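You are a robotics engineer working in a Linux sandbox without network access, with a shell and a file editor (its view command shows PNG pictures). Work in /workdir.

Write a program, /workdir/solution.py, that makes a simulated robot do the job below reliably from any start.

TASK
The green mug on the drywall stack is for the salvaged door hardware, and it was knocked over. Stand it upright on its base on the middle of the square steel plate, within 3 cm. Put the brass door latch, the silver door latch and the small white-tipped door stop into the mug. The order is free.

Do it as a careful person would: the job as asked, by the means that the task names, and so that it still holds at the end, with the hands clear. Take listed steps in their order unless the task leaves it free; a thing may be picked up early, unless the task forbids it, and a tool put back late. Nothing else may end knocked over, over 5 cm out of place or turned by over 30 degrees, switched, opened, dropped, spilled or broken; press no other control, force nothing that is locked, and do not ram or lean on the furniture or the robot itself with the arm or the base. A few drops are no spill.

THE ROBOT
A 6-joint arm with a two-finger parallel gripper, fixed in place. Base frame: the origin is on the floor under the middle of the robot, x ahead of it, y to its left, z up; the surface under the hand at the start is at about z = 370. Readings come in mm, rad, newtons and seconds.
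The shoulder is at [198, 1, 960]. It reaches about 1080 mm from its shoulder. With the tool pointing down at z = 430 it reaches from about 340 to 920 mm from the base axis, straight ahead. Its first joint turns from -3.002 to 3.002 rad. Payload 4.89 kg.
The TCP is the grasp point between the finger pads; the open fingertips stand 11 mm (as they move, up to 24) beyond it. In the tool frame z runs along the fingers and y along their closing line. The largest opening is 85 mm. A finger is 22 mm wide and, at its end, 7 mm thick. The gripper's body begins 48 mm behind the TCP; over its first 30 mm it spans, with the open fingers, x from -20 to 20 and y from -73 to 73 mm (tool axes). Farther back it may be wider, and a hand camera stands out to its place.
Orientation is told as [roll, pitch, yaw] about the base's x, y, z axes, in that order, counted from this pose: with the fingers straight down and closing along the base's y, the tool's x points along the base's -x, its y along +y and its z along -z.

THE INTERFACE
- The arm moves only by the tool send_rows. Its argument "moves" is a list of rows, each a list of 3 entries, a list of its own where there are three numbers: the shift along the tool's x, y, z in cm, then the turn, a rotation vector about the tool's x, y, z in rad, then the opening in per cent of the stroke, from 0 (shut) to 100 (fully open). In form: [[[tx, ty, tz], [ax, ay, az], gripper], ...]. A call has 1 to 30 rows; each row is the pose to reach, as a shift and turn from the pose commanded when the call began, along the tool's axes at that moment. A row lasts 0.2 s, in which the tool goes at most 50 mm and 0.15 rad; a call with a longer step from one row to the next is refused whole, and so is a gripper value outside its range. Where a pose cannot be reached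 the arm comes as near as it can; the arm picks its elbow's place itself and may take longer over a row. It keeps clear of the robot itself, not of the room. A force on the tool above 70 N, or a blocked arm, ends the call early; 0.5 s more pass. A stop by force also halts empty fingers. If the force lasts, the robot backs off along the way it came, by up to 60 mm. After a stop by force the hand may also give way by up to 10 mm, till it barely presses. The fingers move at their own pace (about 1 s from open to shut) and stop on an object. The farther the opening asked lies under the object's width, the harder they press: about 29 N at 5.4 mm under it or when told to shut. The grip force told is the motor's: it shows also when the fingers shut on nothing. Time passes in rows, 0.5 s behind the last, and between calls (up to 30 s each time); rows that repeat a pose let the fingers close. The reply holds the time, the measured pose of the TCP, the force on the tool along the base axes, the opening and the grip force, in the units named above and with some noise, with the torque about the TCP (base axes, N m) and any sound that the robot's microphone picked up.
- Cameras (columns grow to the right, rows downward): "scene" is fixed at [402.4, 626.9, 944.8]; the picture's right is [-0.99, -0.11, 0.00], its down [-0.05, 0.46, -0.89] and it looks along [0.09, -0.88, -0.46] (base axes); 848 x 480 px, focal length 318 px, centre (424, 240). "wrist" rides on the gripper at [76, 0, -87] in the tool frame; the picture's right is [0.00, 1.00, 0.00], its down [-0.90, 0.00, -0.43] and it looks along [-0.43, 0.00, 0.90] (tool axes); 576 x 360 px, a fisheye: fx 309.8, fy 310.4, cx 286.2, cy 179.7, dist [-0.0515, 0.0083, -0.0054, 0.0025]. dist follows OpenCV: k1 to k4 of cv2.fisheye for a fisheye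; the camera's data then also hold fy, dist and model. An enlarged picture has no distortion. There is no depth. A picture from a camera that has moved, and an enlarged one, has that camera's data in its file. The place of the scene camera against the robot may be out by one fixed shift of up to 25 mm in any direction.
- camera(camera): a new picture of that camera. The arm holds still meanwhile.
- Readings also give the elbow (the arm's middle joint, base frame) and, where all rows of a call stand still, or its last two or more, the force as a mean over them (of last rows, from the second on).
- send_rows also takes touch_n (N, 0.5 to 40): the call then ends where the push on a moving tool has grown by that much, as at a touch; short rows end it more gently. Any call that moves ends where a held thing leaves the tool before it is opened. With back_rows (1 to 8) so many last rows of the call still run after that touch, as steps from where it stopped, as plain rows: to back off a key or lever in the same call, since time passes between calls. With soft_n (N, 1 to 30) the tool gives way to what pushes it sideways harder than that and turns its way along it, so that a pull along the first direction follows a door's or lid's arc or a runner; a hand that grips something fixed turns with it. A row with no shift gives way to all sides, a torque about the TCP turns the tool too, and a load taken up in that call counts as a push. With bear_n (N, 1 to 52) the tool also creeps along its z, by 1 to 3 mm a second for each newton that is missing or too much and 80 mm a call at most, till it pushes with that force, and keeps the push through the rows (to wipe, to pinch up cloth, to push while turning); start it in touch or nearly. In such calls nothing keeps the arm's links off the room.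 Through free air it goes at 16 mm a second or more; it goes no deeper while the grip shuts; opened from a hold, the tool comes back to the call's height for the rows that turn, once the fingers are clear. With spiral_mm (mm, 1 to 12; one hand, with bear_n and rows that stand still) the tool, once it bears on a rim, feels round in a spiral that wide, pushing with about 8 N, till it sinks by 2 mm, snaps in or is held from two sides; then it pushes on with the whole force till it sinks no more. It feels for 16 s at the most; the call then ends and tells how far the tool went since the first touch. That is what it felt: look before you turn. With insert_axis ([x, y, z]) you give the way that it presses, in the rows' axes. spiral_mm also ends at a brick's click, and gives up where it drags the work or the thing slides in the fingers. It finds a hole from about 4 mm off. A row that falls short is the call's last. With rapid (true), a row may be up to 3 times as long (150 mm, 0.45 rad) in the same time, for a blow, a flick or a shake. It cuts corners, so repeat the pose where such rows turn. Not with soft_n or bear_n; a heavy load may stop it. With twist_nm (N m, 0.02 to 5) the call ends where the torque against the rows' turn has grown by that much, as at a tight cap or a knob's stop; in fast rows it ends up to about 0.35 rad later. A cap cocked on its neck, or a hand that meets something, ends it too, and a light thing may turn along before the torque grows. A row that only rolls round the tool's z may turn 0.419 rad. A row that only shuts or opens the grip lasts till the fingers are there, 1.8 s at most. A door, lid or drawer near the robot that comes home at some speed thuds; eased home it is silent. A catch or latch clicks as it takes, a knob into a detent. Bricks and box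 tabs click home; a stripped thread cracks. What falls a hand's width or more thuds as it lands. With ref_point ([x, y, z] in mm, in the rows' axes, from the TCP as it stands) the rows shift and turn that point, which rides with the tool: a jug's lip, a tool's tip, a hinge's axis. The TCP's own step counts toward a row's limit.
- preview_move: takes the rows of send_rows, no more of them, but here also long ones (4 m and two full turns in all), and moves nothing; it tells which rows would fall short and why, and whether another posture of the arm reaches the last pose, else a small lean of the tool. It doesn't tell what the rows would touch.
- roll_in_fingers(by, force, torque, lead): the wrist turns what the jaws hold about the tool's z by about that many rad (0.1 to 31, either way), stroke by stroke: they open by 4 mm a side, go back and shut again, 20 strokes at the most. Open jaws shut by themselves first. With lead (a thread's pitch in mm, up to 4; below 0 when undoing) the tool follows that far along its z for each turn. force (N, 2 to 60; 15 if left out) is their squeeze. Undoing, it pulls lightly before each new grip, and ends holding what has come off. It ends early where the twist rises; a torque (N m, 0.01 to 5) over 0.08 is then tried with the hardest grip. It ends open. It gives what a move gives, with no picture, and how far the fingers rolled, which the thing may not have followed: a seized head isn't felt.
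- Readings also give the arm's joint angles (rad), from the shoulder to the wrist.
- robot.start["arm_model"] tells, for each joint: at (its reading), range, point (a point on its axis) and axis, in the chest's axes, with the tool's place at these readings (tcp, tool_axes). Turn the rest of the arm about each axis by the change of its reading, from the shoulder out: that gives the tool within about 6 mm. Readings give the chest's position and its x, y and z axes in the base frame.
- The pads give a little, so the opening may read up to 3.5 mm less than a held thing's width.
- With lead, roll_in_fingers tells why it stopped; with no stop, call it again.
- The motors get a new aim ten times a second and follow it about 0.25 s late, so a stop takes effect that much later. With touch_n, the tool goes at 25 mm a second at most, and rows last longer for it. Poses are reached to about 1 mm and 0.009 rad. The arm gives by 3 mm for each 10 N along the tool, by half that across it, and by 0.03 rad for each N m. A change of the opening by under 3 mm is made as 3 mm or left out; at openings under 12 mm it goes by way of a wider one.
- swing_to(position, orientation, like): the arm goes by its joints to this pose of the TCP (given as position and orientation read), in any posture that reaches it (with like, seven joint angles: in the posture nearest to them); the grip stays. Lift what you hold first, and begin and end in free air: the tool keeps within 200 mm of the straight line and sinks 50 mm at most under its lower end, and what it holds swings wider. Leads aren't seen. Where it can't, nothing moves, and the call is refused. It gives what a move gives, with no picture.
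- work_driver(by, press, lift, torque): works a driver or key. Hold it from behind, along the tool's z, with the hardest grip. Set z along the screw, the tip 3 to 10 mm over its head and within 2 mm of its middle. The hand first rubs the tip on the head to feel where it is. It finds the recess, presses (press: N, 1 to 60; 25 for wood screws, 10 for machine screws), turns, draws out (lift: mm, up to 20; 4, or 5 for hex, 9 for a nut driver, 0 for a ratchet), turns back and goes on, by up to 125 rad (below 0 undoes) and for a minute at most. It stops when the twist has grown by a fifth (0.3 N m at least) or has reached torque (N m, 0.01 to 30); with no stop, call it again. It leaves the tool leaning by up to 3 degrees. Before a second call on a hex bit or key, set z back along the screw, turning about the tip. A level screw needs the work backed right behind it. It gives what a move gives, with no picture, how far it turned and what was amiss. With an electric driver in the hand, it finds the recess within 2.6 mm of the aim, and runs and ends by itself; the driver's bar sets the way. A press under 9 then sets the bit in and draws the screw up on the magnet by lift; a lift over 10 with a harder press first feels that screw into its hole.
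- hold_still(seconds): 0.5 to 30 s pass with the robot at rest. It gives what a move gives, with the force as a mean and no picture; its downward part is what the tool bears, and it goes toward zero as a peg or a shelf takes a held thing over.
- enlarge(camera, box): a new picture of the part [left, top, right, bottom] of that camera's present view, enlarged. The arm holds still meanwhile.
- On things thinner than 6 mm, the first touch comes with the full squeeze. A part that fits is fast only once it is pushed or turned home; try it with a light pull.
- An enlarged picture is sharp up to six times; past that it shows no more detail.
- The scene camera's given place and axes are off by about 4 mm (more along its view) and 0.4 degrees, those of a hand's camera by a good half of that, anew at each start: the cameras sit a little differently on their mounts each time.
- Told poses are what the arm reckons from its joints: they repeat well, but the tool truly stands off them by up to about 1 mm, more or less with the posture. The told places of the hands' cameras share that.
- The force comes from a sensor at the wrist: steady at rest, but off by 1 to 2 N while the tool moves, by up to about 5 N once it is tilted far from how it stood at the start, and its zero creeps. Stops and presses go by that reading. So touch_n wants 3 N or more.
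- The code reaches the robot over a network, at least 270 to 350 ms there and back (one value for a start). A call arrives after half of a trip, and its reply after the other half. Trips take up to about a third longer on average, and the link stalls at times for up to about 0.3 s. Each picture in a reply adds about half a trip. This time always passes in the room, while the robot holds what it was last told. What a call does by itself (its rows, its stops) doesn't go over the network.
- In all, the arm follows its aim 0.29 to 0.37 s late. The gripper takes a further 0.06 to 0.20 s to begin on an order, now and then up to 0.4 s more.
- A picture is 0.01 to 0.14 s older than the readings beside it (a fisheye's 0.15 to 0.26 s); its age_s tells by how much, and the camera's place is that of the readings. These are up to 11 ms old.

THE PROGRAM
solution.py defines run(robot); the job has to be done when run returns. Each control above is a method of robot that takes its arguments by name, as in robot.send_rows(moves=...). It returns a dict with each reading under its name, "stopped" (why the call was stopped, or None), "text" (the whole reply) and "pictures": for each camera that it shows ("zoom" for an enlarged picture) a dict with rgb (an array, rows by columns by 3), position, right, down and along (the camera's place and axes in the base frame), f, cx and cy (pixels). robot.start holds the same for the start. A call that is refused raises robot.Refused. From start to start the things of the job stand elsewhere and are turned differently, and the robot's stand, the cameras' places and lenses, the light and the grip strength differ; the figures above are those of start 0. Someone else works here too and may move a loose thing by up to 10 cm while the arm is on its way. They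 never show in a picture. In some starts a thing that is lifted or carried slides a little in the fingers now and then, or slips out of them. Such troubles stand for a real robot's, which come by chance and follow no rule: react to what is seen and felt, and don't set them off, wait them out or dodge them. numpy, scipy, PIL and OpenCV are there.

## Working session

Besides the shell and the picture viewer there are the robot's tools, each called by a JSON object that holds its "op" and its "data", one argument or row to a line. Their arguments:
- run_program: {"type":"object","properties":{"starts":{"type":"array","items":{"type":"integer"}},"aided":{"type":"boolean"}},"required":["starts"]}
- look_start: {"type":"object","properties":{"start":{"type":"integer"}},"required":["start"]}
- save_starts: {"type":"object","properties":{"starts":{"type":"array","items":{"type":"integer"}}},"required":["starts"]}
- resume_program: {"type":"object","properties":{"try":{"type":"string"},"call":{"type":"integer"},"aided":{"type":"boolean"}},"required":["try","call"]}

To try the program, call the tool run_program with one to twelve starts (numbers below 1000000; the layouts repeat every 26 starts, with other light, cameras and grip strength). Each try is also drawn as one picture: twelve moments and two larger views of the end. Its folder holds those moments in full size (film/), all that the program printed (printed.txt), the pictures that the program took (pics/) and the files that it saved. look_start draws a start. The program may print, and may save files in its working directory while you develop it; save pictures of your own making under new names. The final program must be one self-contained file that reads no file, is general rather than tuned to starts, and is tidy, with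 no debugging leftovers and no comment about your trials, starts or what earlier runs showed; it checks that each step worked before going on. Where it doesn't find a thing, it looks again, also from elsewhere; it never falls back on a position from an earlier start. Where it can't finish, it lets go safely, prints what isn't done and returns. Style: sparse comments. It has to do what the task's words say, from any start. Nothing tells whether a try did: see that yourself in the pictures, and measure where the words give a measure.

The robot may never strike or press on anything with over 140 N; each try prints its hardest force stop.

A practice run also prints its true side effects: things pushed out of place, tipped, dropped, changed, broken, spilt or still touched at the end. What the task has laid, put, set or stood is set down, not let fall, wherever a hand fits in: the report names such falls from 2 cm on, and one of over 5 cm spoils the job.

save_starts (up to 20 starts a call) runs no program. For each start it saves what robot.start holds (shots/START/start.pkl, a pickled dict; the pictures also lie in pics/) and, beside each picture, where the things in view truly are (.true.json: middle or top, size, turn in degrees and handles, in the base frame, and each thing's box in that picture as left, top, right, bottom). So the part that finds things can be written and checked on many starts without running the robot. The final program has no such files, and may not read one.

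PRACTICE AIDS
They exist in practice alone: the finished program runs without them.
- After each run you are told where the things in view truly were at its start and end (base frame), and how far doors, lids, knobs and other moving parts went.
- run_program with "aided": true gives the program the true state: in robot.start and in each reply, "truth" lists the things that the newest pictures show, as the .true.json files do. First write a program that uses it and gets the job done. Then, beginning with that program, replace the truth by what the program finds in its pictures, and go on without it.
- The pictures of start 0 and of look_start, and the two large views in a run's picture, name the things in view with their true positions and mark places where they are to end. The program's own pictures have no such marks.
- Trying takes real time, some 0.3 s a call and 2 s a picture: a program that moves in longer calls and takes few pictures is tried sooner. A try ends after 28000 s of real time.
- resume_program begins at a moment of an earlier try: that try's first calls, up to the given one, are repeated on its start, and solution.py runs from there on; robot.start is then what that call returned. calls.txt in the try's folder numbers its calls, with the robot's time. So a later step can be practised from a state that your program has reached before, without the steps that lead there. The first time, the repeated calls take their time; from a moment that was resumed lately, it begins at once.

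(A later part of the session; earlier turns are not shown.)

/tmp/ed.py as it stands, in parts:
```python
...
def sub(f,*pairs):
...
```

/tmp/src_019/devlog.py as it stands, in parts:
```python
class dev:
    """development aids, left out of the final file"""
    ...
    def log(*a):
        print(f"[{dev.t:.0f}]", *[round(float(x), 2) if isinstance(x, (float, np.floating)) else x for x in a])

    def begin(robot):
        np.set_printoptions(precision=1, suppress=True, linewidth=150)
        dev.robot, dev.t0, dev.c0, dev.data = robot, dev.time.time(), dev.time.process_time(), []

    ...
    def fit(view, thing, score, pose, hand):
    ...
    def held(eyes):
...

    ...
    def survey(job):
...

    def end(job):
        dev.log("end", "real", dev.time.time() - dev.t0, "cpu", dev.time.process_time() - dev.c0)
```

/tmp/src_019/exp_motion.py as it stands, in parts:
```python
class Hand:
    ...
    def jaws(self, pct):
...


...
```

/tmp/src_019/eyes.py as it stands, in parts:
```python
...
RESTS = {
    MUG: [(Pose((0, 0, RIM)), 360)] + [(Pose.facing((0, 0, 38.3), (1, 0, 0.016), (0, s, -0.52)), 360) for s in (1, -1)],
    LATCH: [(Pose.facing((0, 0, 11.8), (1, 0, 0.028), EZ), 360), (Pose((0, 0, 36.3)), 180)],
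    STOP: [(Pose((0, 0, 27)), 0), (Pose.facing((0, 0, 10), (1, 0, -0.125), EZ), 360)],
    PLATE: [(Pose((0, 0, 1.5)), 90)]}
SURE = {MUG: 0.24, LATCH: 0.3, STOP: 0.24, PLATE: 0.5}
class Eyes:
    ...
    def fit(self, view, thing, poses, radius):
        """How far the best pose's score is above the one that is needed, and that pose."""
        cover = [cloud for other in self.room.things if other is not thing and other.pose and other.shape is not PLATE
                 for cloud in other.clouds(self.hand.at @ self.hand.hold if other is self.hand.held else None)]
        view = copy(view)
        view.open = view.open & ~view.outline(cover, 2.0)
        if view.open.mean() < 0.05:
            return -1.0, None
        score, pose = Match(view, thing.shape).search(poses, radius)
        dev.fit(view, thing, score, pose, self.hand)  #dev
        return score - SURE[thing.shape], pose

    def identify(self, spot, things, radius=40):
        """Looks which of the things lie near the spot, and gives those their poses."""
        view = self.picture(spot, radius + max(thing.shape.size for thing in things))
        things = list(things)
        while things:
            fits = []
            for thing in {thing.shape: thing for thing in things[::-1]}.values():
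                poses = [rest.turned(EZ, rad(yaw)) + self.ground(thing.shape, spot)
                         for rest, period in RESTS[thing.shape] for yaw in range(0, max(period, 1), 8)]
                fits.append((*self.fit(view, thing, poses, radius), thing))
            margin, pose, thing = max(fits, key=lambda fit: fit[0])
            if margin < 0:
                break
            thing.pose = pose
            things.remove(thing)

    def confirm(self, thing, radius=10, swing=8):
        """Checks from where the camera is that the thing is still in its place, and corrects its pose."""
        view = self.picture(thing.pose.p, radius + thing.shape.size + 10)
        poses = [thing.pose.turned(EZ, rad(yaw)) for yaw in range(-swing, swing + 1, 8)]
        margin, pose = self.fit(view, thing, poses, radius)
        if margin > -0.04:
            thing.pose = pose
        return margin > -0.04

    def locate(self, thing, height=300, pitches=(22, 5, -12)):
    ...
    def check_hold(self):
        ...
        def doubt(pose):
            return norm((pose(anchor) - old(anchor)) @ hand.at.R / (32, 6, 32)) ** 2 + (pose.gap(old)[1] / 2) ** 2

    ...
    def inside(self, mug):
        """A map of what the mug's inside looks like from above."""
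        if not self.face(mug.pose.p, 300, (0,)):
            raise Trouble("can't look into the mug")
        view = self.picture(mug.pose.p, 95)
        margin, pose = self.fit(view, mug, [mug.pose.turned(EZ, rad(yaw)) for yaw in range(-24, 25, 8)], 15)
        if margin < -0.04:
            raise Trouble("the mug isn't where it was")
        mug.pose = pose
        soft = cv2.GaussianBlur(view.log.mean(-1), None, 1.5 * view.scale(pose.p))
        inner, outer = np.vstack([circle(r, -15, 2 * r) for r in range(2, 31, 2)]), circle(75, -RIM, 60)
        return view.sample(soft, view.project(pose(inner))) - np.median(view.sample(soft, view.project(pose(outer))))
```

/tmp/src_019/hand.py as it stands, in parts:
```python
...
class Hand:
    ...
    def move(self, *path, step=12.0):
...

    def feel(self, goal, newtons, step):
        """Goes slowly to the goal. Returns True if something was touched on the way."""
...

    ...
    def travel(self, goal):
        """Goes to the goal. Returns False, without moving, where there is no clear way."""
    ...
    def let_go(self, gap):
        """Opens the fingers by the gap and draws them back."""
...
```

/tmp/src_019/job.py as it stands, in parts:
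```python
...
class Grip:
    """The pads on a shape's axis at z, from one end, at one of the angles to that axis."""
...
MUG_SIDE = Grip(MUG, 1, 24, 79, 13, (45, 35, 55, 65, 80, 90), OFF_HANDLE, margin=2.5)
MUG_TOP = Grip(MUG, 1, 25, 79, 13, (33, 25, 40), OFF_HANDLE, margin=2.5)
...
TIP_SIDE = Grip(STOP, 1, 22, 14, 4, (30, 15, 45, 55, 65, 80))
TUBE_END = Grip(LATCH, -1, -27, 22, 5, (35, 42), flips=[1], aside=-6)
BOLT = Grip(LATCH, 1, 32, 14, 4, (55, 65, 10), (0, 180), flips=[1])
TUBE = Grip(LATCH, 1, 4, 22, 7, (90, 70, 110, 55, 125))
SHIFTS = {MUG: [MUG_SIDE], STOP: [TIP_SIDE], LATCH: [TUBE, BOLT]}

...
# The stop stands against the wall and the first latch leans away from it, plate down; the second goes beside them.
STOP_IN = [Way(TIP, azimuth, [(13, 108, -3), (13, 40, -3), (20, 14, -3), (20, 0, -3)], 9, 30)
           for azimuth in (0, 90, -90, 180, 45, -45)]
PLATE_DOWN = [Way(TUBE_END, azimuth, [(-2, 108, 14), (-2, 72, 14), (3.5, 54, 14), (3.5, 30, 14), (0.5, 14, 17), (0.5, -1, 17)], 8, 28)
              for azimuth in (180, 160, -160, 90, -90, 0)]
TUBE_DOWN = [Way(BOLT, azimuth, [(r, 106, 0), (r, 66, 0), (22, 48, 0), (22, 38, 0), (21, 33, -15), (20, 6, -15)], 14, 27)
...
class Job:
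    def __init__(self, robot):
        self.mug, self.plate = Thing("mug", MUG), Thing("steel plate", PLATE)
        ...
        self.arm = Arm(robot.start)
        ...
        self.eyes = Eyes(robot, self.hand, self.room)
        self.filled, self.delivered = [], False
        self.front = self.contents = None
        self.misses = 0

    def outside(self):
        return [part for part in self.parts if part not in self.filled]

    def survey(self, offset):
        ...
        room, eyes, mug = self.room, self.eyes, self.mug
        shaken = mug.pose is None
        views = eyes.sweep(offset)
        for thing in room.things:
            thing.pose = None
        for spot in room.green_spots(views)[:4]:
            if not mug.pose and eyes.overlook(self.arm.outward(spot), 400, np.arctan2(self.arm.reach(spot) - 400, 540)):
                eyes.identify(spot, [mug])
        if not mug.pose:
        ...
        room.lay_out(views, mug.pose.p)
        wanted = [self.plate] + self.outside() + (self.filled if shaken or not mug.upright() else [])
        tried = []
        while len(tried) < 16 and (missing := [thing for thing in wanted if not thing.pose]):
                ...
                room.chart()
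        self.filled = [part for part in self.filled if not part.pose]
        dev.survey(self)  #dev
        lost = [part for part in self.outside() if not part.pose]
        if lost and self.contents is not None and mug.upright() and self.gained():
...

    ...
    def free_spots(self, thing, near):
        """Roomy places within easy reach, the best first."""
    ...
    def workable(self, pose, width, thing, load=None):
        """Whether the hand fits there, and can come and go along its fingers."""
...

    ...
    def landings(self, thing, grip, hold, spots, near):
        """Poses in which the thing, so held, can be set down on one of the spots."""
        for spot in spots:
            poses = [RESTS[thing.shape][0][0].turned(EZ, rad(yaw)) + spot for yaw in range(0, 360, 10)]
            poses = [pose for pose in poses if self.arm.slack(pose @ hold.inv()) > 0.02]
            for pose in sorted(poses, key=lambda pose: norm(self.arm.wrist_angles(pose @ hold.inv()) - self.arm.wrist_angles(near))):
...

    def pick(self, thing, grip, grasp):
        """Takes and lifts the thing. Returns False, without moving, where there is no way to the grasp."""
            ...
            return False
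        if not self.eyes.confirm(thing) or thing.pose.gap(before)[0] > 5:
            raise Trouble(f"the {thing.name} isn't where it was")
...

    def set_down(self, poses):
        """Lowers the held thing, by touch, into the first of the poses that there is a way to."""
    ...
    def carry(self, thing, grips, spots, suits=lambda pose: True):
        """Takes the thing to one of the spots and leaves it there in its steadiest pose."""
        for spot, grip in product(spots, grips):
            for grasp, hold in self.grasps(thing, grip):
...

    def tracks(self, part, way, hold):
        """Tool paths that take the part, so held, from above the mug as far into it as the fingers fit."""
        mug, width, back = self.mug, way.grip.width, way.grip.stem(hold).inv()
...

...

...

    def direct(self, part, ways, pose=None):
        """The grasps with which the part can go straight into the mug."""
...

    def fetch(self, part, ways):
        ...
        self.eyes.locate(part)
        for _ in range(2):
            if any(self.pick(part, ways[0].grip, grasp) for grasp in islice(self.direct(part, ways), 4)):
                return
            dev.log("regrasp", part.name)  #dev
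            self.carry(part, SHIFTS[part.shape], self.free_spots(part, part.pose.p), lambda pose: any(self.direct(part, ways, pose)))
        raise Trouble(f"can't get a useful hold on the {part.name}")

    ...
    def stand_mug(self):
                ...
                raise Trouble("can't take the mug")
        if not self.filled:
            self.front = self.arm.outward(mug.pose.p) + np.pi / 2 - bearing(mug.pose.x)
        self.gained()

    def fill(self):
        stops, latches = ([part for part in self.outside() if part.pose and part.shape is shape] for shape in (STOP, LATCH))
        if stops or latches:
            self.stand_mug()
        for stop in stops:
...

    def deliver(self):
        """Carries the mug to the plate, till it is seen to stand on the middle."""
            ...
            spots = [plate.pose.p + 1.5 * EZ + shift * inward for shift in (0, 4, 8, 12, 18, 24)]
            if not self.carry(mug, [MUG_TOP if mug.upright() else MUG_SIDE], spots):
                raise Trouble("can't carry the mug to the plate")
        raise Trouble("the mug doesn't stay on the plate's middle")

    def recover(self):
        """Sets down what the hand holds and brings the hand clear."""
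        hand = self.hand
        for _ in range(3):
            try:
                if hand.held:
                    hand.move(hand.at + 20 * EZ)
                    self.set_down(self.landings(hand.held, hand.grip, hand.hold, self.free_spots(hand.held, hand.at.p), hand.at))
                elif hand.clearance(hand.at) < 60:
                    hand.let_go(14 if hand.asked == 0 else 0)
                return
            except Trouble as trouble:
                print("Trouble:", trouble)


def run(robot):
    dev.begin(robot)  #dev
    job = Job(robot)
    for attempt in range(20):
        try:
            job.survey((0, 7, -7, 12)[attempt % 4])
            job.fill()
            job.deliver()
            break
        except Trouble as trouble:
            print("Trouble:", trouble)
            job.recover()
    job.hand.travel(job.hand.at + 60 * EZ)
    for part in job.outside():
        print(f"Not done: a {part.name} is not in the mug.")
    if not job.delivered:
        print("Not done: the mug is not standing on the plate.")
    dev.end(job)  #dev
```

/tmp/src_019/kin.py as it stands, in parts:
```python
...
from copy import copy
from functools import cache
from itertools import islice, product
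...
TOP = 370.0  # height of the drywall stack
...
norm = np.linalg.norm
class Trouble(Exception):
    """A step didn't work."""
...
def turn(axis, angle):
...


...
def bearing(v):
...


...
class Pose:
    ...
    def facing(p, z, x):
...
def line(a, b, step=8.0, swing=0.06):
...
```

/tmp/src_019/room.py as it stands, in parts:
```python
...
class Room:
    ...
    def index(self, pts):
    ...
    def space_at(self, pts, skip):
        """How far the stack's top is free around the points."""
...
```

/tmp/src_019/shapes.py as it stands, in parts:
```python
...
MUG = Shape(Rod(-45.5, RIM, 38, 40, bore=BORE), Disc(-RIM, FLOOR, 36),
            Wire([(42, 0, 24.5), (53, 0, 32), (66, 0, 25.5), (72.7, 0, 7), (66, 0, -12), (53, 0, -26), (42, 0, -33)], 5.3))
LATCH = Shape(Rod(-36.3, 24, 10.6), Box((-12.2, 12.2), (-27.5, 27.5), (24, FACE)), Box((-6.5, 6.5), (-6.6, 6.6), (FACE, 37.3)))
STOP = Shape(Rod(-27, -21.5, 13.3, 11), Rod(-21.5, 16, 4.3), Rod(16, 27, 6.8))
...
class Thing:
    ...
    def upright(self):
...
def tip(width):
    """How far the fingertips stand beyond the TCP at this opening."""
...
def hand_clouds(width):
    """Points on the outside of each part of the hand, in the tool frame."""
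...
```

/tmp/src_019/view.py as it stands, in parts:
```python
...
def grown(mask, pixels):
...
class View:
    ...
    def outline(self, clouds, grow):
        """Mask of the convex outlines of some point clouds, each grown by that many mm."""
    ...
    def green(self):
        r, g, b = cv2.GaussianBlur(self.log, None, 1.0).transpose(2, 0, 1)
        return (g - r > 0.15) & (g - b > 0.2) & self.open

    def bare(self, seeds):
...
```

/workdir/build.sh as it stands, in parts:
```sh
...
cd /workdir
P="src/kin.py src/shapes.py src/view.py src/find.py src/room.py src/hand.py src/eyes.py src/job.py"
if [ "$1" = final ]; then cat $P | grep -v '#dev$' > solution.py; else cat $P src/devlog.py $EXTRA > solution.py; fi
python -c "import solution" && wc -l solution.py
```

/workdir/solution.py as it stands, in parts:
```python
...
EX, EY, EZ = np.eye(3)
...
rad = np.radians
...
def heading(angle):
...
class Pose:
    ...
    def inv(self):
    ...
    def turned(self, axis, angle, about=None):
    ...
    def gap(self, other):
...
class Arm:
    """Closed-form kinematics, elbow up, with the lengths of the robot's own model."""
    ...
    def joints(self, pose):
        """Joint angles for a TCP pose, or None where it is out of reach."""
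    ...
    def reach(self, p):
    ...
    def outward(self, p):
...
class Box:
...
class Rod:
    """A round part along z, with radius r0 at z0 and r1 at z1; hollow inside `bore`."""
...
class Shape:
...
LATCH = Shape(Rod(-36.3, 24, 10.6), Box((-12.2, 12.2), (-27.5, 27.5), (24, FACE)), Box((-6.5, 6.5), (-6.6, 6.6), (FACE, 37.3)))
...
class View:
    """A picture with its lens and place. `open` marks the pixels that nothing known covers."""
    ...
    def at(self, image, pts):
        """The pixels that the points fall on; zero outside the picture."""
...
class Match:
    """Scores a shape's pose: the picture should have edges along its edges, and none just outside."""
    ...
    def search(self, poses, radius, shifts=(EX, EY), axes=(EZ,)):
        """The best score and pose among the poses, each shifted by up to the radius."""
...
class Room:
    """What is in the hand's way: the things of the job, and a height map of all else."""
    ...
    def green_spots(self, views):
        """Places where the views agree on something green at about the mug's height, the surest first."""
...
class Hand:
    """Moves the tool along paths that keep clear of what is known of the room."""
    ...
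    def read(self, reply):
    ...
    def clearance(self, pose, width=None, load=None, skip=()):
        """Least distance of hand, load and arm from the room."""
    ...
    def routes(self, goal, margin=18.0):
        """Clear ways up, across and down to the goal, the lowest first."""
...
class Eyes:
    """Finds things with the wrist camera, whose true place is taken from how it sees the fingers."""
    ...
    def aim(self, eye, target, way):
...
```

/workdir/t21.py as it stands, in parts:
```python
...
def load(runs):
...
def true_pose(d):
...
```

```bash
cd /workdir; ls runs/019_start0/pics | sed -n '1,6p' | tr '\n' ' '; echo; awk '$2>555 && $2<562' runs/019_start0/calls.txt | tr '\n' ';'; echo; awk '$3=="camera"||$3=="enlarge"{n++; if(($2>530&&$2<566)) printf "%s:%s:%s ", n,$2,$3}' runs/019_start0/calls.txt; echo;  awk '$3=="camera"||$3=="enlarge"{n++; if(($2>840&&$2<872)) printf "%s:%s:%s ", n,$2,$3}' runs/019_start9/calls.txt; echo; sed -n 1,14p dev.py
```

```text
000_scene.json 000_scene.png 000_wrist.json 000_wrist.png 003_wrist.json 003_wrist.png 
322 555.6 s send_rows;323 556.0 s camera;324 556.6 s preview_move;325 559.3 s send_rows;326 559.6 s camera;327 560.2 s preview_move;


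import json, glob, pickle, sys, time
for _f in ('kin','shapes','view','room','find'):
    try: exec(open(f'/workdir/src/{_f}.py').read())
    except FileNotFoundError: pass
np.set_printoptions(precision=2,suppress=True,linewidth=170)
def loadpic(f):
    d=json.load(open(f[:-4]+'.json')); d['rgb']=cv2.imread(f)[:,:,::-1].copy(); return d
def load(f,shift=np.zeros(3)):
    d=loadpic(f); v=View(d,shift); v.rgb=d['rgb']; return v
def at_height(v,px,z):
    r=np.append((np.asarray(px)-v.c)/v.f,1)@v.pose.R.T; return v.pose.p+r*(z-v.pose.p[2])/r[2]
def mont(ims,n,f='pics/g.jpg'):
    ims=list(ims)
    while len(ims)%n: ims.append(np.zeros_like(ims[0]))
```

```bash
cd /workdir; awk '$2>559 && $2<568' runs/019_start0/calls.txt | tr '\n' ';'; echo; awk '$2>857 && $2<872' runs/019_start9/calls.txt | tr '\n' ';'; echo; ls runs/019_start0/pics | grep png | awk -F_ '$1>303 && $1<335' | tr '\n' ' '; echo;  ls runs/019_start9/pics | grep png | awk -F_ '$1>462 && $1<495' | tr '\n' ' '
```

```text
325 559.3 s send_rows;326 559.6 s camera;327 560.2 s preview_move;328 562.9 s send_rows;329 563.3 s camera;330 563.8 s preview_move;331 566.6 s send_rows;332 566.9 s camera;333 567.5 s preview_move;
476 857.4 s camera;477 857.9 s preview_move;478 860.7 s send_rows;479 861.2 s camera;480 861.8 s preview_move;481 865.2 s send_rows;482 865.6 s camera;483 866.3 s preview_move;484 868.1 s send_rows;485 868.5 s camera;486 869.0 s preview_move;
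306_wrist.png 309_wrist.png 313_zoom.png 317_wrist.png 319_zoom.png 322_wrist.png 324_zoom.png 327_wrist.png 330_zoom.png 333_wrist.png 
465_zoom.png 468_wrist.png 470_zoom.png 473_wrist.png 475_zoom.png 479_zoom.png 483_zoom.png 487_zoom.png 
```

```bash
cd /workdir; cat > t23.py <<'EOF'
import json, glob, sys, pickle, re
from solution import *
np.set_printoptions(precision=1, suppress=True, linewidth=170)
def loadpic(f):
    d=json.load(open(f[:-4]+'.json')); d['rgb']=cv2.imread(f)[:,:,::-1].copy(); return d
def sweep(run, t0, t1):
    calls=[l.split() for l in open(f'{run}/calls.txt')]
    cams=[c for c in calls if c[3] in ('camera','enlarge')]
    files=sorted(f for f in glob.glob(f'{run}/pics/*.png') if '000_' not in f)
    assert len(files)==len(cams),(len(files),len(cams))
    return [f for c,f in zip(cams,files) if t0<float(c[1])<t1]
if __name__=='__main__':
  for run,n,t0,t1 in (('runs/019_start0',0,532,560),('runs/019_start9',9,841,869)):
    fs=sweep(run,t0,t1); start=pickle.load(open(f'shots/{n}/start.pkl','rb'))
    arm=Arm(start); room=Room(arm,[])
    views=[View(loadpic(f)) for f in fs]
    spots=room.green_spots(views); print(len(fs),fs[0],[(s,round(arm.reach(s))) for s in spots])
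    h=Hand.__new__(Hand); h.arm,h.room,h.held,h.width,h.asked=arm,room,None,85,85
    lens=View(start['pictures']['wrist']).pose; h.read(start); lens=h.at.inv()@lens
    h.at=views[-1].pose@lens.inv(); print('at',h.at.p,arm.joints(h.at))
    for s in spots[:2]:
        way=heading(arm.outward(s)); eye=arm.base*[1,1,0]+400*way+950*EZ; pitch=np.arctan2(arm.reach(s)-400,540)
        goal=Eyes.aim(None,eye,eye+np.tan(pitch)*way-EZ,way)@lens.inv()
        print('goal',goal.p,arm.joints(goal),h.clearance(goal),len(list(h.routes(goal))))
EOF
python3 t23.py
```

```text
Traceback (most recent call last):
  File "/workdir/t23.py", line 14, in <module>
    fs=sweep(run,t0,t1); start=pickle.load(open(f'shots/{n}/start.pkl','rb'))
  File "/workdir/t23.py", line 10, in sweep
    assert len(files)==len(cams),(len(files),len(cams))
           ^^^^^^^^^^^^^^^^^^^^^
AssertionError: (382, 383)
```

```bash
cd /workdir; ls runs/019_start0/pics | grep png | sed -n '1,16p' | tr '\n' ' '; echo; ls runs/019_start0/pics | grep png | tail -3 | tr '\n' ' '; echo; sed -i "s/if '000_' not in f)/if '\/000_' not in f)/; s/files=sorted(f for f in glob.glob(f'{run}\/pics\/\*.png') if '\/000_' not in f)/files=sorted((f for f in glob.glob(f'{run}\/pics\/*.png') if '\/000_' not in f),key=lambda f:int(f.split('\/')[-1].split('_')[0]))/" t23.py; python3 t23.py
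```

```text
000_scene.png 000_wrist.png 003_wrist.png 007_wrist.png 011_wrist.png 014_wrist.png 018_wrist.png 021_wrist.png 025_wrist.png 028_wrist.png 033_zoom.png 037_wrist.png 040_zoom.png 044_wrist.png 047_zoom.png 051_wrist.png 
991_wrist.png 994_wrist.png 997_wrist.png 
8 runs/019_start0/pics/349_wrist.png [(array([607. ,  -7.1, 415. ]), 547)]
at [ 276.1 -427.6  840.6] [-1.3  0.3  1.9  2.   1.6 -0.2]
goal [520.6  -5.2 851.4] [-0.3  0.2  2.1  2.1  1.6 -0.3] 208.54518287679093 30
8 runs/019_start9/pics/516_wrist.png [(array([ 548. , -296.1,  415. ]), 571)]
at [272.1 401.7 874.4] [ 0.8  0.1  2.3  2.5  1.5 -0.3]
goal [ 457.3 -239.2  854.4] [-0.8  0.2  2.1  2.2  1.6 -0.3] 196.94694203960572 28
```

```bash
cd /workdir; cat > t24.py <<'EOF'
from t23 import *
for run,n,t0,t1 in (('runs/019_start0',0,532,560),('runs/019_start9',9,841,869)):
    fs=sweep(run,t0,t1); start=pickle.load(open(f'shots/{n}/start.pkl','rb'))
    arm=Arm(start); room=Room(arm,[])
    h=Hand.__new__(Hand); h.read(start); lens=h.at.inv()@View(start['pictures']['wrist']).pose
    views=[View(loadpic(f)) for f in fs]
    for v in views:
        at=v.pose@lens.inv(); v.open&=~v.outline([at(c) for c in hand_clouds(85)[:-3]],2.0)
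    print([(s,round(arm.reach(s))) for s in room.green_spots(views)], [round(np.degrees(arm.outward(v.pose.p))) for v in views])
    p=np.array([630,2,415.]) if n==0 else np.array([567,-313,415.])
    print([int(v.at(v.open+2*v.green(),p[None])[0]) for v in views])
    cv2.imwrite(f'pics/s{n}.jpg',np.vstack([np.hstack([cv2.resize(loadpic(f)['rgb'][:,:,::-1],(384,240)) for f in fs[i:i+4]]) for i in (0,4)]))
EOF
python3 t24.py
```

```text
[(array([607. ,  -7.1, 415. ]), 547)] [50, 30, 10, -10, -30, -50, -70, -63]
[3, 1, 1, 1, 1, 1, 0, 3]
[(array([ 548. , -296.1,  415. ]), 571)] [-77, -57, -37, -17, 3, 23, 63, 62]
[3, 1, 1, 1, 1, 3, 0, 0]
```

```bash
cd /workdir; cat > t25.py <<'EOF'
from t21 import *
import solution as S
def check(d, shape, sx=32., sa=2.):
    at, old = d['A'], d['A'] @ d['H']
    pads = old(d['anchor'])
    def doubt(pose):
        return np.sum(((pose(d['anchor']) - pads) @ at.R / (sx, 6, sx)) ** 2) + (pose.gap(old)[1] / sa) ** 2
    poses = [old.turned(at.y, rad(a), pads) for a in range(-36, 37, 3)]
    return Match(d['view'], shape, doubt).search(poses, 3, at.R.T, (at.y,))
if __name__ == '__main__':
    data = [d for d in load(sorted(glob.glob('runs/019*'))) if d['shape'] is LATCH and d['truth'] and abs(d['anchor'][2]) > 20]
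    shapes = {'now': LATCH,
      'r11': Shape(Rod(-36.5, 24, 10.9), Box((-12.4, 12.4), (-27.9, 27.9), (24, 26.5)), Box((-6.7, 6.7), (-6.8, 6.8), (26.5, 37.3))),
      'r10.8': Shape(Rod(-36.3, 24, 10.8), Box((-12.2, 12.2), (-27.7, 27.7), (24, 26.5)), Box((-6.5, 6.5), (-6.6, 6.6), (26.5, 37.3)))}
    for name, shape in shapes.items():
      for sx, sa in ((32, 2), (20, 1.5)):
        for sel in (1, -1):
            errs = []
            for d in data:
                if d['anchor'][2] * sel < 0: continue
                tp, a = true_pose(d); old = d['A'] @ d['H']
                foot = np.array([0, 0, -36.3 * sel])
                s, p = check(d, shape, sx, sa)
                errs.append([*((p(foot) - tp(foot)) @ old.R), *((old(foot) - tp(foot)) @ old.R), s * 10])
            errs = np.array(errs)
            print(name, sx, 'BOLT' if sel > 0 else 'END ', len(errs), 'seen mean', errs[:, :3].mean(0), 'sd', errs[:, :3].std(0), 'max', abs(errs[:, 0]).max().round(1), '| assumed mean', errs[:, 3:6].mean(0), 'sd', errs[:, 3:6].std(0), 'score', errs[:, 6].mean().round(1))
EOF
python3 t25.py
```

```text
now 32 BOLT 11 seen mean [ 0.1 -0.5 -1.7] sd [3.2 0.9 1.2] max 7.8 | assumed mean [ 0.7 -0.3 -0.8] sd [1.3 0.5 0.9] score 5.5
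now 32 END  19 seen mean [-0.1  0.2  0.5] sd [1.3 1.3 0.8] max 2.4 | assumed mean [ 1.   0.  -0.2] sd [2.  0.5 1.2] score 6.4
now 20 BOLT 11 seen mean [-1.  -0.5 -1.5] sd [1.1 0.9 1.1] max 2.9 | assumed mean [ 0.7 -0.3 -0.8] sd [1.3 0.5 0.9] score 5.4
now 20 END  19 seen mean [-0.   0.2  0.4] sd [1.3 1.3 0.8] max 2.4 | assumed mean [ 1.   0.  -0.2] sd [2.  0.5 1.2] score 6.3
r11 32 BOLT 11 seen mean [-2.3 -0.5 -1.7] sd [1.2 0.9 1.1] max 4.0 | assumed mean [ 0.7 -0.3 -0.8] sd [1.3 0.5 0.9] score 5.6
r11 32 END  19 seen mean [-1.1  0.2  1.1] sd [1.3 1.4 0.8] max 3.4 | assumed mean [ 1.   0.  -0.2] sd [2.  0.5 1.2] score 6.4
r11 20 BOLT 11 seen mean [-2.2 -0.5 -1.6] sd [1.1 0.9 1.1] max 3.8 | assumed mean [ 0.7 -0.3 -0.8] sd [1.3 0.5 0.9] score 5.6
r11 20 END  19 seen mean [-0.8  0.2  0.9] sd [1.2 1.4 0.8] max 3.1 | assumed mean [ 1.   0.  -0.2] sd [2.  0.5 1.2] score 6.2
r10.8 32 BOLT 11 seen mean [-1.6 -0.5 -1.6] sd [1.2 0.9 1.1] max 3.6 | assumed mean [ 0.7 -0.3 -0.8] sd [1.3 0.5 0.9] score 5.7
r10.8 32 END  19 seen mean [-0.4  0.2  0.6] sd [1.3 1.4 0.8] max 2.7 | assumed mean [ 1.   0.  -0.2] sd [2.  0.5 1.2] score 6.5
r10.8 20 BOLT 11 seen mean [-1.6 -0.5 -1.6] sd [1.1 0.9 1.1] max 3.3 | assumed mean [ 0.7 -0.3 -0.8] sd [1.3 0.5 0.9] score 5.6
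r10.8 20 END  19 seen mean [-0.3  0.2  0.6] sd [1.3 1.4 0.8] max 2.6 | assumed mean [ 1.   0.  -0.2] sd [2.  0.5 1.2] score 6.4
```

```bash
cd /workdir; for r in 019_start0 019_start3 019_start9 019_start11; do awk -v r=$r '/fit[0-9]+ (door|mug)/ && !/HELD/ {if ($0 ~ /door/ || last=="") {gsub(/[\[\]]/,"",$1); t=$1}} /left the tool/ {gsub(/[\[\]]/,"",$1); printf "%s:%ds ", r, $1-t}' runs/$r/printed.txt; done; echo; grep -h "hold:" runs/019*/printed.txt | sed 's/.*true-assumed//' | awk '{gsub(/[\[\]]/," "); d=sqrt($1*$1+$3*$3); if (d>3) print}' | tr '\n' ';'
```

```text
019_start0:14s 019_start3:16s 019_start3:14s 019_start3:13s 019_start3:17s 019_start9:15s 019_start9:11s 019_start9:11s 019_start11:11s 019_start11:11s 019_start11:11s 019_start11:14s 
   5.7  0.1 19.5  assumed tilt 0;  0.3 0.4 3.5  assumed tilt 0;   0.  -0.2  3.4  assumed tilt 166;   1.2 -0.9  5.4  assumed tilt 0;  -0.4 -0.2  3.3  assumed tilt 0;  -2.8 -0.2  1.8  assumed tilt 0;   5.4 -2.9  3.5  assumed tilt 0;  -2.  -0.4  4.2  assumed tilt 166;   5.2 -2.9  0.7  assumed tilt 0;
```

```bash
cd /workdir; python3 - <<'EOF'
from ed import sub
sub('shapes.py', 'Rod(-36.3, 24, 10.6), Box((-12.2, 12.2), (-27.5, 27.5)', 'Rod(-36.3, 24, 10.7), Box((-12.2, 12.2), (-27.6, 27.6)')
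sub('view.py',
'''        r, g, b = cv2.GaussianBlur(self.log, None, 1.0).transpose(2, 0, 1)
        return (g - r > 0.15) & (g - b > 0.2) & self.open
''','''        """Mask of the green things, with their hollows."""
        r, g, b = cv2.GaussianBlur(self.log, None, 1.0).transpose(2, 0, 1)
        mask = np.uint8(grown((g - r > 0.15) & (g - b > 0.2) & self.open, 5))
        for border in cv2.findContours(mask, cv2.RETR_EXTERNAL, cv2.CHAIN_APPROX_SIMPLE)[0]:
            cv2.fillConvexPoly(mask, cv2.convexHull(border), 1)
        return (mask > 0) & self.open
''')
sub('eyes.py',
'(32, 6, 32)) ** 2 + (pose.gap(old)[1] / 2) ** 2', '(24, 6, 24)) ** 2 + (pose.gap(old)[1] / 1.7) ** 2',
'''        """How far the best pose's score is above the one that is needed, and that pose."""
''','''        """The best pose's score, as a multiple of the one that is needed to be sure, and that pose."""
''',
'return -1.0, None', 'return 0.0, None',
'return score - SURE[thing.shape], pose', 'return score / SURE[thing.shape], pose',
'''            margin, pose, thing = max(fits, key=lambda fit: fit[0])
            if margin < 0:
''','''            score, pose, thing = max(fits, key=lambda fit: fit[0])
            if score < 1:
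''',
'''        margin, pose = self.fit(view, thing, poses, radius)
        if margin > -0.04:
            thing.pose = pose
        return margin > -0.04
''','''        score, pose = self.fit(view, thing, poses, radius)
        if score > 0.8:
            thing.pose = pose
        return score > 0.8
''',
'''        margin, pose = self.fit(view, mug,''', '''        score, pose = self.fit(view, mug,''',
'if margin < -0.04:', 'if score < 0.8:')
sub('job.py',
'''TUBE_END = Grip(''', '''SHAFT = Grip(STOP, 1, -3, 9, 6, (55, 70, 90, 110))
TUBE_END = Grip(''',
'SHIFTS = {MUG: [MUG_SIDE], STOP: [TIP_SIDE], LATCH: [TUBE, BOLT]}', 'SHIFTS = {STOP: [TIP_SIDE, SHAFT], LATCH: [TUBE, BOLT]}',
'(20, 14, -3), (20, 0, -3)]', '(21.5, 14, -3), (21.5, 0, -3)]',
'''(3.5, 54, 14), (3.5, 30, 14), (0.5, 14, 17), (0.5, -1, 17)], 8, 28)
              for azimuth in (180, 160, -160, 90, -90, 0)]''',
'''(r, 54, 14), (r, 32, 14), (0.5, 14, 17), (0.5, -1, 17)], 8, 28)
              for azimuth, r in ((180, 4.5), (165, 5.5), (-165, 5.5), (180, 7.5), (180, 1), (135, 5), (-135, 5), (90, 5), (-90, 5), (0, 5))]''',
'''        self.filled, self.delivered = [], False
''','''        self.filled, self.delivered, self.spilt = [], False, False
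''',
'''        shaken = mug.pose is None
        views = eyes.sweep(offset)
        for thing in room.things:
            thing.pose = None
        for spot in room.green_spots(views)[:4]:
''','''        last = [mug.pose.p] if mug.pose else []
        views = eyes.sweep(offset)
        for thing in room.things:
            thing.pose = None
        for spot in room.green_spots(views)[:4] + last:
''',
'''        wanted = [self.plate] + self.outside() + (self.filled if shaken or not mug.upright() else [])
''','''        self.spilt |= not last or not mug.upright()
        wanted = [self.plate] + self.outside() + self.filled * self.spilt
''',
'''        self.filled = [part for part in self.filled if not part.pose]
''','''        self.filled = [part for part in self.filled if not part.pose]
        self.spilt = bool(self.filled) and not mug.upright()
''',
'''        for spot in spots:
            poses = [RESTS[thing.shape][0][0].turned(EZ, rad(yaw)) + spot for yaw in range(0, 360, 10)]
''','''        for spot, (rest, _) in product(spots, RESTS[thing.shape][:2 if thing.shape is STOP else 1]):
            poses = [rest.turned(EZ, rad(yaw)) + spot for yaw in range(0, 360, 10)]
''',
'thing.pose.gap(before)[0] > 5:', 'thing.pose.gap(before)[0] > 8:',
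'''        """Takes the thing to one of the spots and leaves it there in its steadiest pose."""
''','''        """Takes the thing to one of the spots and leaves it there in a pose that suits."""
''',
'''    def tracks(self, part, way, hold):
''','''    def nudge(self, part):
        """Pushes the part with the shut fingers toward more room."""
        hand, width = self.hand, 4
        spot, out = np.append(part.pose.p[:2], TOP + tip(width) + 4), heading(self.arm.outward(part.pose.p))
        ways = sorted(map(heading, rad(range(0, 360, 20))), key=lambda way: -self.room.space_at(spot + 70 * way, part))
        for way, tilt, roll in product(ways[:12], (0, 0.5), rad((90, 270, 0, 180))):
            behind = ((part.pose(part.shape.skin) - spot) @ way).min() - 20
            start = Pose.facing(spot + behind * way + 8 * tilt * EZ, tilt * out - EZ, turn(EZ, roll) @ way)
            if hand.clearance(start, width) > 1 and all(self.workable(pose, width, part) for pose in line(start, start + 80 * way)):
                hand.jaws(width)
                if hand.travel(start + -55 * start.z):
                    dev.log("nudge", np.degrees(bearing(way)), tilt, roll)  #dev
                    part.pose = None
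                    return hand.feel(start, 5, 2.5) or hand.feel(start + 80 * way, 6, 3.0)

    def tracks(self, part, way, hold):
''',
'''        for _ in range(2):
            if any(self.pick(part, ways[0].grip, grasp) for grasp in islice(self.direct(part, ways), 4)):
                return
            dev.log("regrasp", part.name)  #dev
            self.carry(part, SHIFTS[part.shape], self.free_spots(part, part.pose.p), lambda pose: any(self.direct(part, ways, pose)))
''','''        for _ in range(4):
            if any(self.pick(part, ways[0].grip, grasp) for grasp in islice(self.direct(part, ways), 4)):
                return
            dev.log("regrasp", part.name)  #dev
            shift = partial(self.carry, part, SHIFTS[part.shape], self.free_spots(part, part.pose.p))
            if not (shift(lambda pose: any(self.direct(part, ways, pose))) or shift()):
                self.nudge(part)
                break
''',
'''        if not self.filled:
            self.front =''','''        if self.spilt:
            raise Trouble("the mug had tipped over with parts in it")
        if not self.filled:
            self.front =''',
'''        if stops or latches:
''','''        if stops or latches or self.spilt:
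''',
'''            if not self.carry(mug, [MUG_TOP if mug.upright() else MUG_SIDE], spots):
''','''            if not self.carry(mug, [MUG_TOP if mug.upright() else MUG_SIDE], spots):
''' )
sub('kin.py', 'from functools import cache', 'from functools import cache, partial')
s = open('src/job.py').read()
i = s.index('    def recover(self):')
s = s[:i] + '''    def recover(self):
        """Sets down what the hand holds and brings the hand clear."""
        hand = self.hand
        for last in (False, False, True):
            try:
                if hand.held and not last:
                    hand.move(hand.at + 20 * EZ)
                    self.set_down(self.landings(hand.held, hand.grip, hand.hold, self.free_spots(hand.held, hand.at.p), hand.at))
                elif hand.held:
                    hand.held.pose = None
                    hand.feel(hand.at + (TOP - hand.at.p[2]) * EZ, 4, 2.0)
                    hand.let_go(14)
                elif hand.clearance(hand.at) < 60:
                    hand.let_go(14 if hand.asked == 0 else 0)
                hand.travel(hand.at + 60 * EZ)
                return
            except self.setbacks as setback:
                print("Setback:", setback)


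def run(robot):
    dev.begin(robot)  #dev
    job = Job(robot)
    for attempt in range(25):
        try:
            job.survey((0, 7, -7, 12)[attempt % 4])
            if attempt < 22:
                job.fill()
            job.deliver()
            break
        except job.setbacks as setback:
            print("Setback:", setback)
            dev.log("Setback:", setback)  #dev
            job.recover()
    for part in job.outside():
        print(f"Not done: a {part.name} is not in the mug.")
    if not job.delivered:
        print("Not done: the mug is not standing on the plate.")
    dev.end(job)  #dev
'''
s = s.replace('''        self.misses = 0

''', '''        self.misses = 0
        self.setbacks = (Trouble, robot.Refused)

''')
open('src/job.py', 'w').write(s)
sub('devlog.py',
'''else x for x in a])
''','''else x for x in a], file=dev.out, flush=True)
''',
'''        dev.robot, dev.t0,''', '''        dev.out = open("log.txt", "w")
        dev.robot, dev.t0,''',
'''    def end(job):
''','''    def end(job):
        print("sim", round(dev.t), "real", round(dev.time.time() - dev.t0))
''')
EOF
./build.sh; cat > t26.py <<'EOF'
from t23 import *
errs=[]
for n in (0,3,6,8,9,11,2,4,7):
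    run=f'runs/019_start{n}'; start=pickle.load(open(f'shots/{n}/start.pkl','rb'))
    arm=Arm(start); room=Room(arm,[]); h=Hand.__new__(Hand); h.read(start); lens=h.at.inv()@View(start['pictures']['wrist']).pose
    txt=open(f'{run}/printed.txt').read().split('\n')
    out=[]
    for i,l in enumerate(txt):
        if i and (txt[i-1].startswith('Trouble') or 'lens' in txt[i-1]) and (m:=re.match(r'\[(\d+)\] +fit\d+ mug +\S+ \[(.*?)\]',l)) and len(out)<6:
            t=int(m[1]); p=np.array(m[2].split(),float)
            fs=[f for f in sweep(run,t-33,t-1.5) if 'wrist' in f]
            views=[View(loadpic(f)) for f in fs]
            for v in views:
                at=v.pose@lens.inv(); v.open&=~v.outline([at(c) for c in hand_clouds(85)[:-3]],2.0)
            out.append([int(norm((s-p)[:2])) for s in room.green_spots(views)])
    print(n,out)
EOF
python3 t26.py
```

```text
1337 solution.py
0 [[7, 1246], [16, 1238], [9], [15, 1300], [21, 1208], [10]]
3 [[9, 1480], [17, 1270], [16], [16, 1338], [18], [16, 1269]]
6 [[11, 1334], [16]]
8 [[11, 1316]]
9 [[13, 1593, 1499], [19, 1299], [19], [19, 1359], [17], [16, 1295]]
11 [[7, 1475], [18, 1351], [16], [16], [17, 1262]]
2 [[9, 1367]]
4 [[10, 1265]]
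7 [[15, 1749]]
```

```bash
cd /workdir; ls; cat build.sh; wc -l src/*.py solution.py; cat mock.py
```

```text
build.sh
dev.py
ed.py
grid.py
mock.py
mont.py
pics
runs
shots
solution.py
src
start0
t1.py
t10.py
t11.py
t12.py
t13.py
t14.py
t15.py
t16.py
t17.py
t18.py
t19.py
t2.py
t20.py
t21.py
t22.py
t23.py
t24.py
t25.py
t26.py
t3.py
t4.py
t5.py
t6.py
t7.py
t8.py
t9.py
tab.py
#!/bin/bash
# build.sh [final]: joins src/ into solution.py
cd /workdir
P="src/kin.py src/shapes.py src/view.py src/find.py src/room.py src/hand.py src/eyes.py src/job.py"
if [ "$1" = final ]; then cat $P | grep -v '#dev$' > solution.py; else cat $P src/devlog.py $EXTRA > solution.py; fi
python -c "import solution" && wc -l solution.py
    37 src/cam.py
    69 src/devlog.py
    22 src/e1.py
    19 src/e2.py
   148 src/e3.py
    43 src/e4.py
    62 src/exp_motion.py
   153 src/eyes.py
    81 src/find.py
   119 src/hand.py
   367 src/job.py
   163 src/kin.py
   108 src/room.py
   195 src/shapes.py
    82 src/view.py
    26 src/x1.py
    20 src/x2.py
    19 src/x_room.py
  1337 solution.py
  3070 total
"""kinematic stand-in for the robot with stubbed eyes, to shake out planning errors"""
import pickle, json, sys, numpy as np, time, traceback
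import solution as S
from solution import *
class Robot:
    class Refused(Exception): pass
    def __init__(s,n):
        s.start=pickle.load(open(f'shots/{n}/start.pkl','rb'))
        s.truth=json.load(open(f'shots/{n}/pics/000_scene.true.json'))['things']
        s.P=Pose(s.start['position'],DOWN); s.w=85.; s.t=0
    def rep(s): return dict(time=s.t,position=s.P.p,orientation=Rot.from_matrix(s.P.R@DOWN.T).as_euler('xyz'),width=s.w,ft_force=[0,0,0],stopped=None)
    def send_rows(s,moves,**k):
        last=s.P
        for t,a,g in moves:
            P=s.P@Pose(np.array(t)*10,Rot.from_rotvec(a).as_matrix()); d=last.gap(P); assert d[0]<=50 and d[1]<=0.15,d; last=P
            assert s.job.arm.slack(P)>0,('slack',P.p,s.job.arm.slack(P))
        s.P=P; s.t+=.2*len(moves)+.8
        s.w=g*.85 if g>0 else s.shut
        return s.rep()
Robot.preview_move=lambda s,moves:{}
take=Hand.take
def tk(self,thing,grip,hold):
    self.robot.shut=grip.width; take(self,thing,grip,hold)
    if V: print('  take',thing.name,'z',self.at.z,'x',self.at.x,'hold',self.hold.p,'angle',np.degrees(between(self.hold.z*grip.end,-EZ)).round())
    else: print(thing.name[-4:]+str(int(np.degrees(between(self.hold.z*grip.end,-EZ))+.5))+('+' if self.hold(grip.foot)[0]>0 else '-'),end=' ')
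Hand.take=tk
feel=Hand.feel
def fl(self,goal,n,step): return feel(self,goal+8*EZ if step==1 else goal,n,step)
Hand.feel=fl
Eyes.confirm=lambda *a,**k:True
Eyes.check_hold=lambda *a:None
S.dev.held=lambda *a:None
def inside(self,mug):
    assert self.face(mug.pose.p,300,(0,)); return np.random.rand(99)
Eyes.inside=inside
def survey(job,offset):
    if job.mug.pose: raise SystemError('second survey')
    room=job.room; ls=job.parts[1:]
    for t in job.hand.robot.truth:
        c,yaw=np.array(t['centre']),rad(t['yaw'])
        if t['name']=='mug':
            x=heading(yaw)*np.cos(.48)-EZ*np.sin(.48); job.mug.pose=Pose.facing(c-19*x,heading(yaw+np.pi/2),x); job.mug.pose.p[2]=408.3
            box=Pose(job.mug.pose.p-job.mug.pose.z*92-heading(yaw)*12,turn(EZ,yaw))
            n=-job.mug.pose.z; n=heading(round(bearing(n)/(np.pi/4))*np.pi/4)
        if t['name']=='door stop': job.parts[0].pose=Pose(c)
        if t['name'].startswith('square'): job.plate.pose=Pose(c+.5*EZ,turn(EZ,yaw))
        if t['name']=='door latch': ls.pop().pose=Pose.facing(c,heading(yaw)+.028*EZ,EZ)
    d=(room.cells-job.arm.base)@n
    room.stack=(d>270)&(room.reach<1200); room.chart()
    q=box.inv()(room.cells); room.height=np.where((abs(q[...,0])<60)&(abs(q[...,1])<40),115,0)
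    room.sides=np.array([signed_distance(room.height>low) for low in LEVELS[1:-1]]); room.space=signed_distance((room.height>0)|~room.stack)
Job.survey=survey
V=len(sys.argv)==2
if not V:
    def lg(*a):
        if a[0]=='azimuth': print(f'[{a[1]:.0f} h{a[3]:.0f}]',end=' ')
        if a[0]=='off plate' and a[1]<40: print(f'off {a[1]:.0f}',end=' ')
    S.dev.log=lg
init=Job.__init__
def ji(self,robot): init(self,robot); robot.job=self
Job.__init__=ji
for n in map(int,sys.argv[1:]):
    t=time.time(); print(n,end=': '); r=Robot(n)
    try: run(r)
    except SystemError as e: print(e)
    except Exception: traceback.print_exc(limit=-3)
    print(f'cpu {time.time()-t:.0f} sim {r.t:.0f}',flush=True)
```

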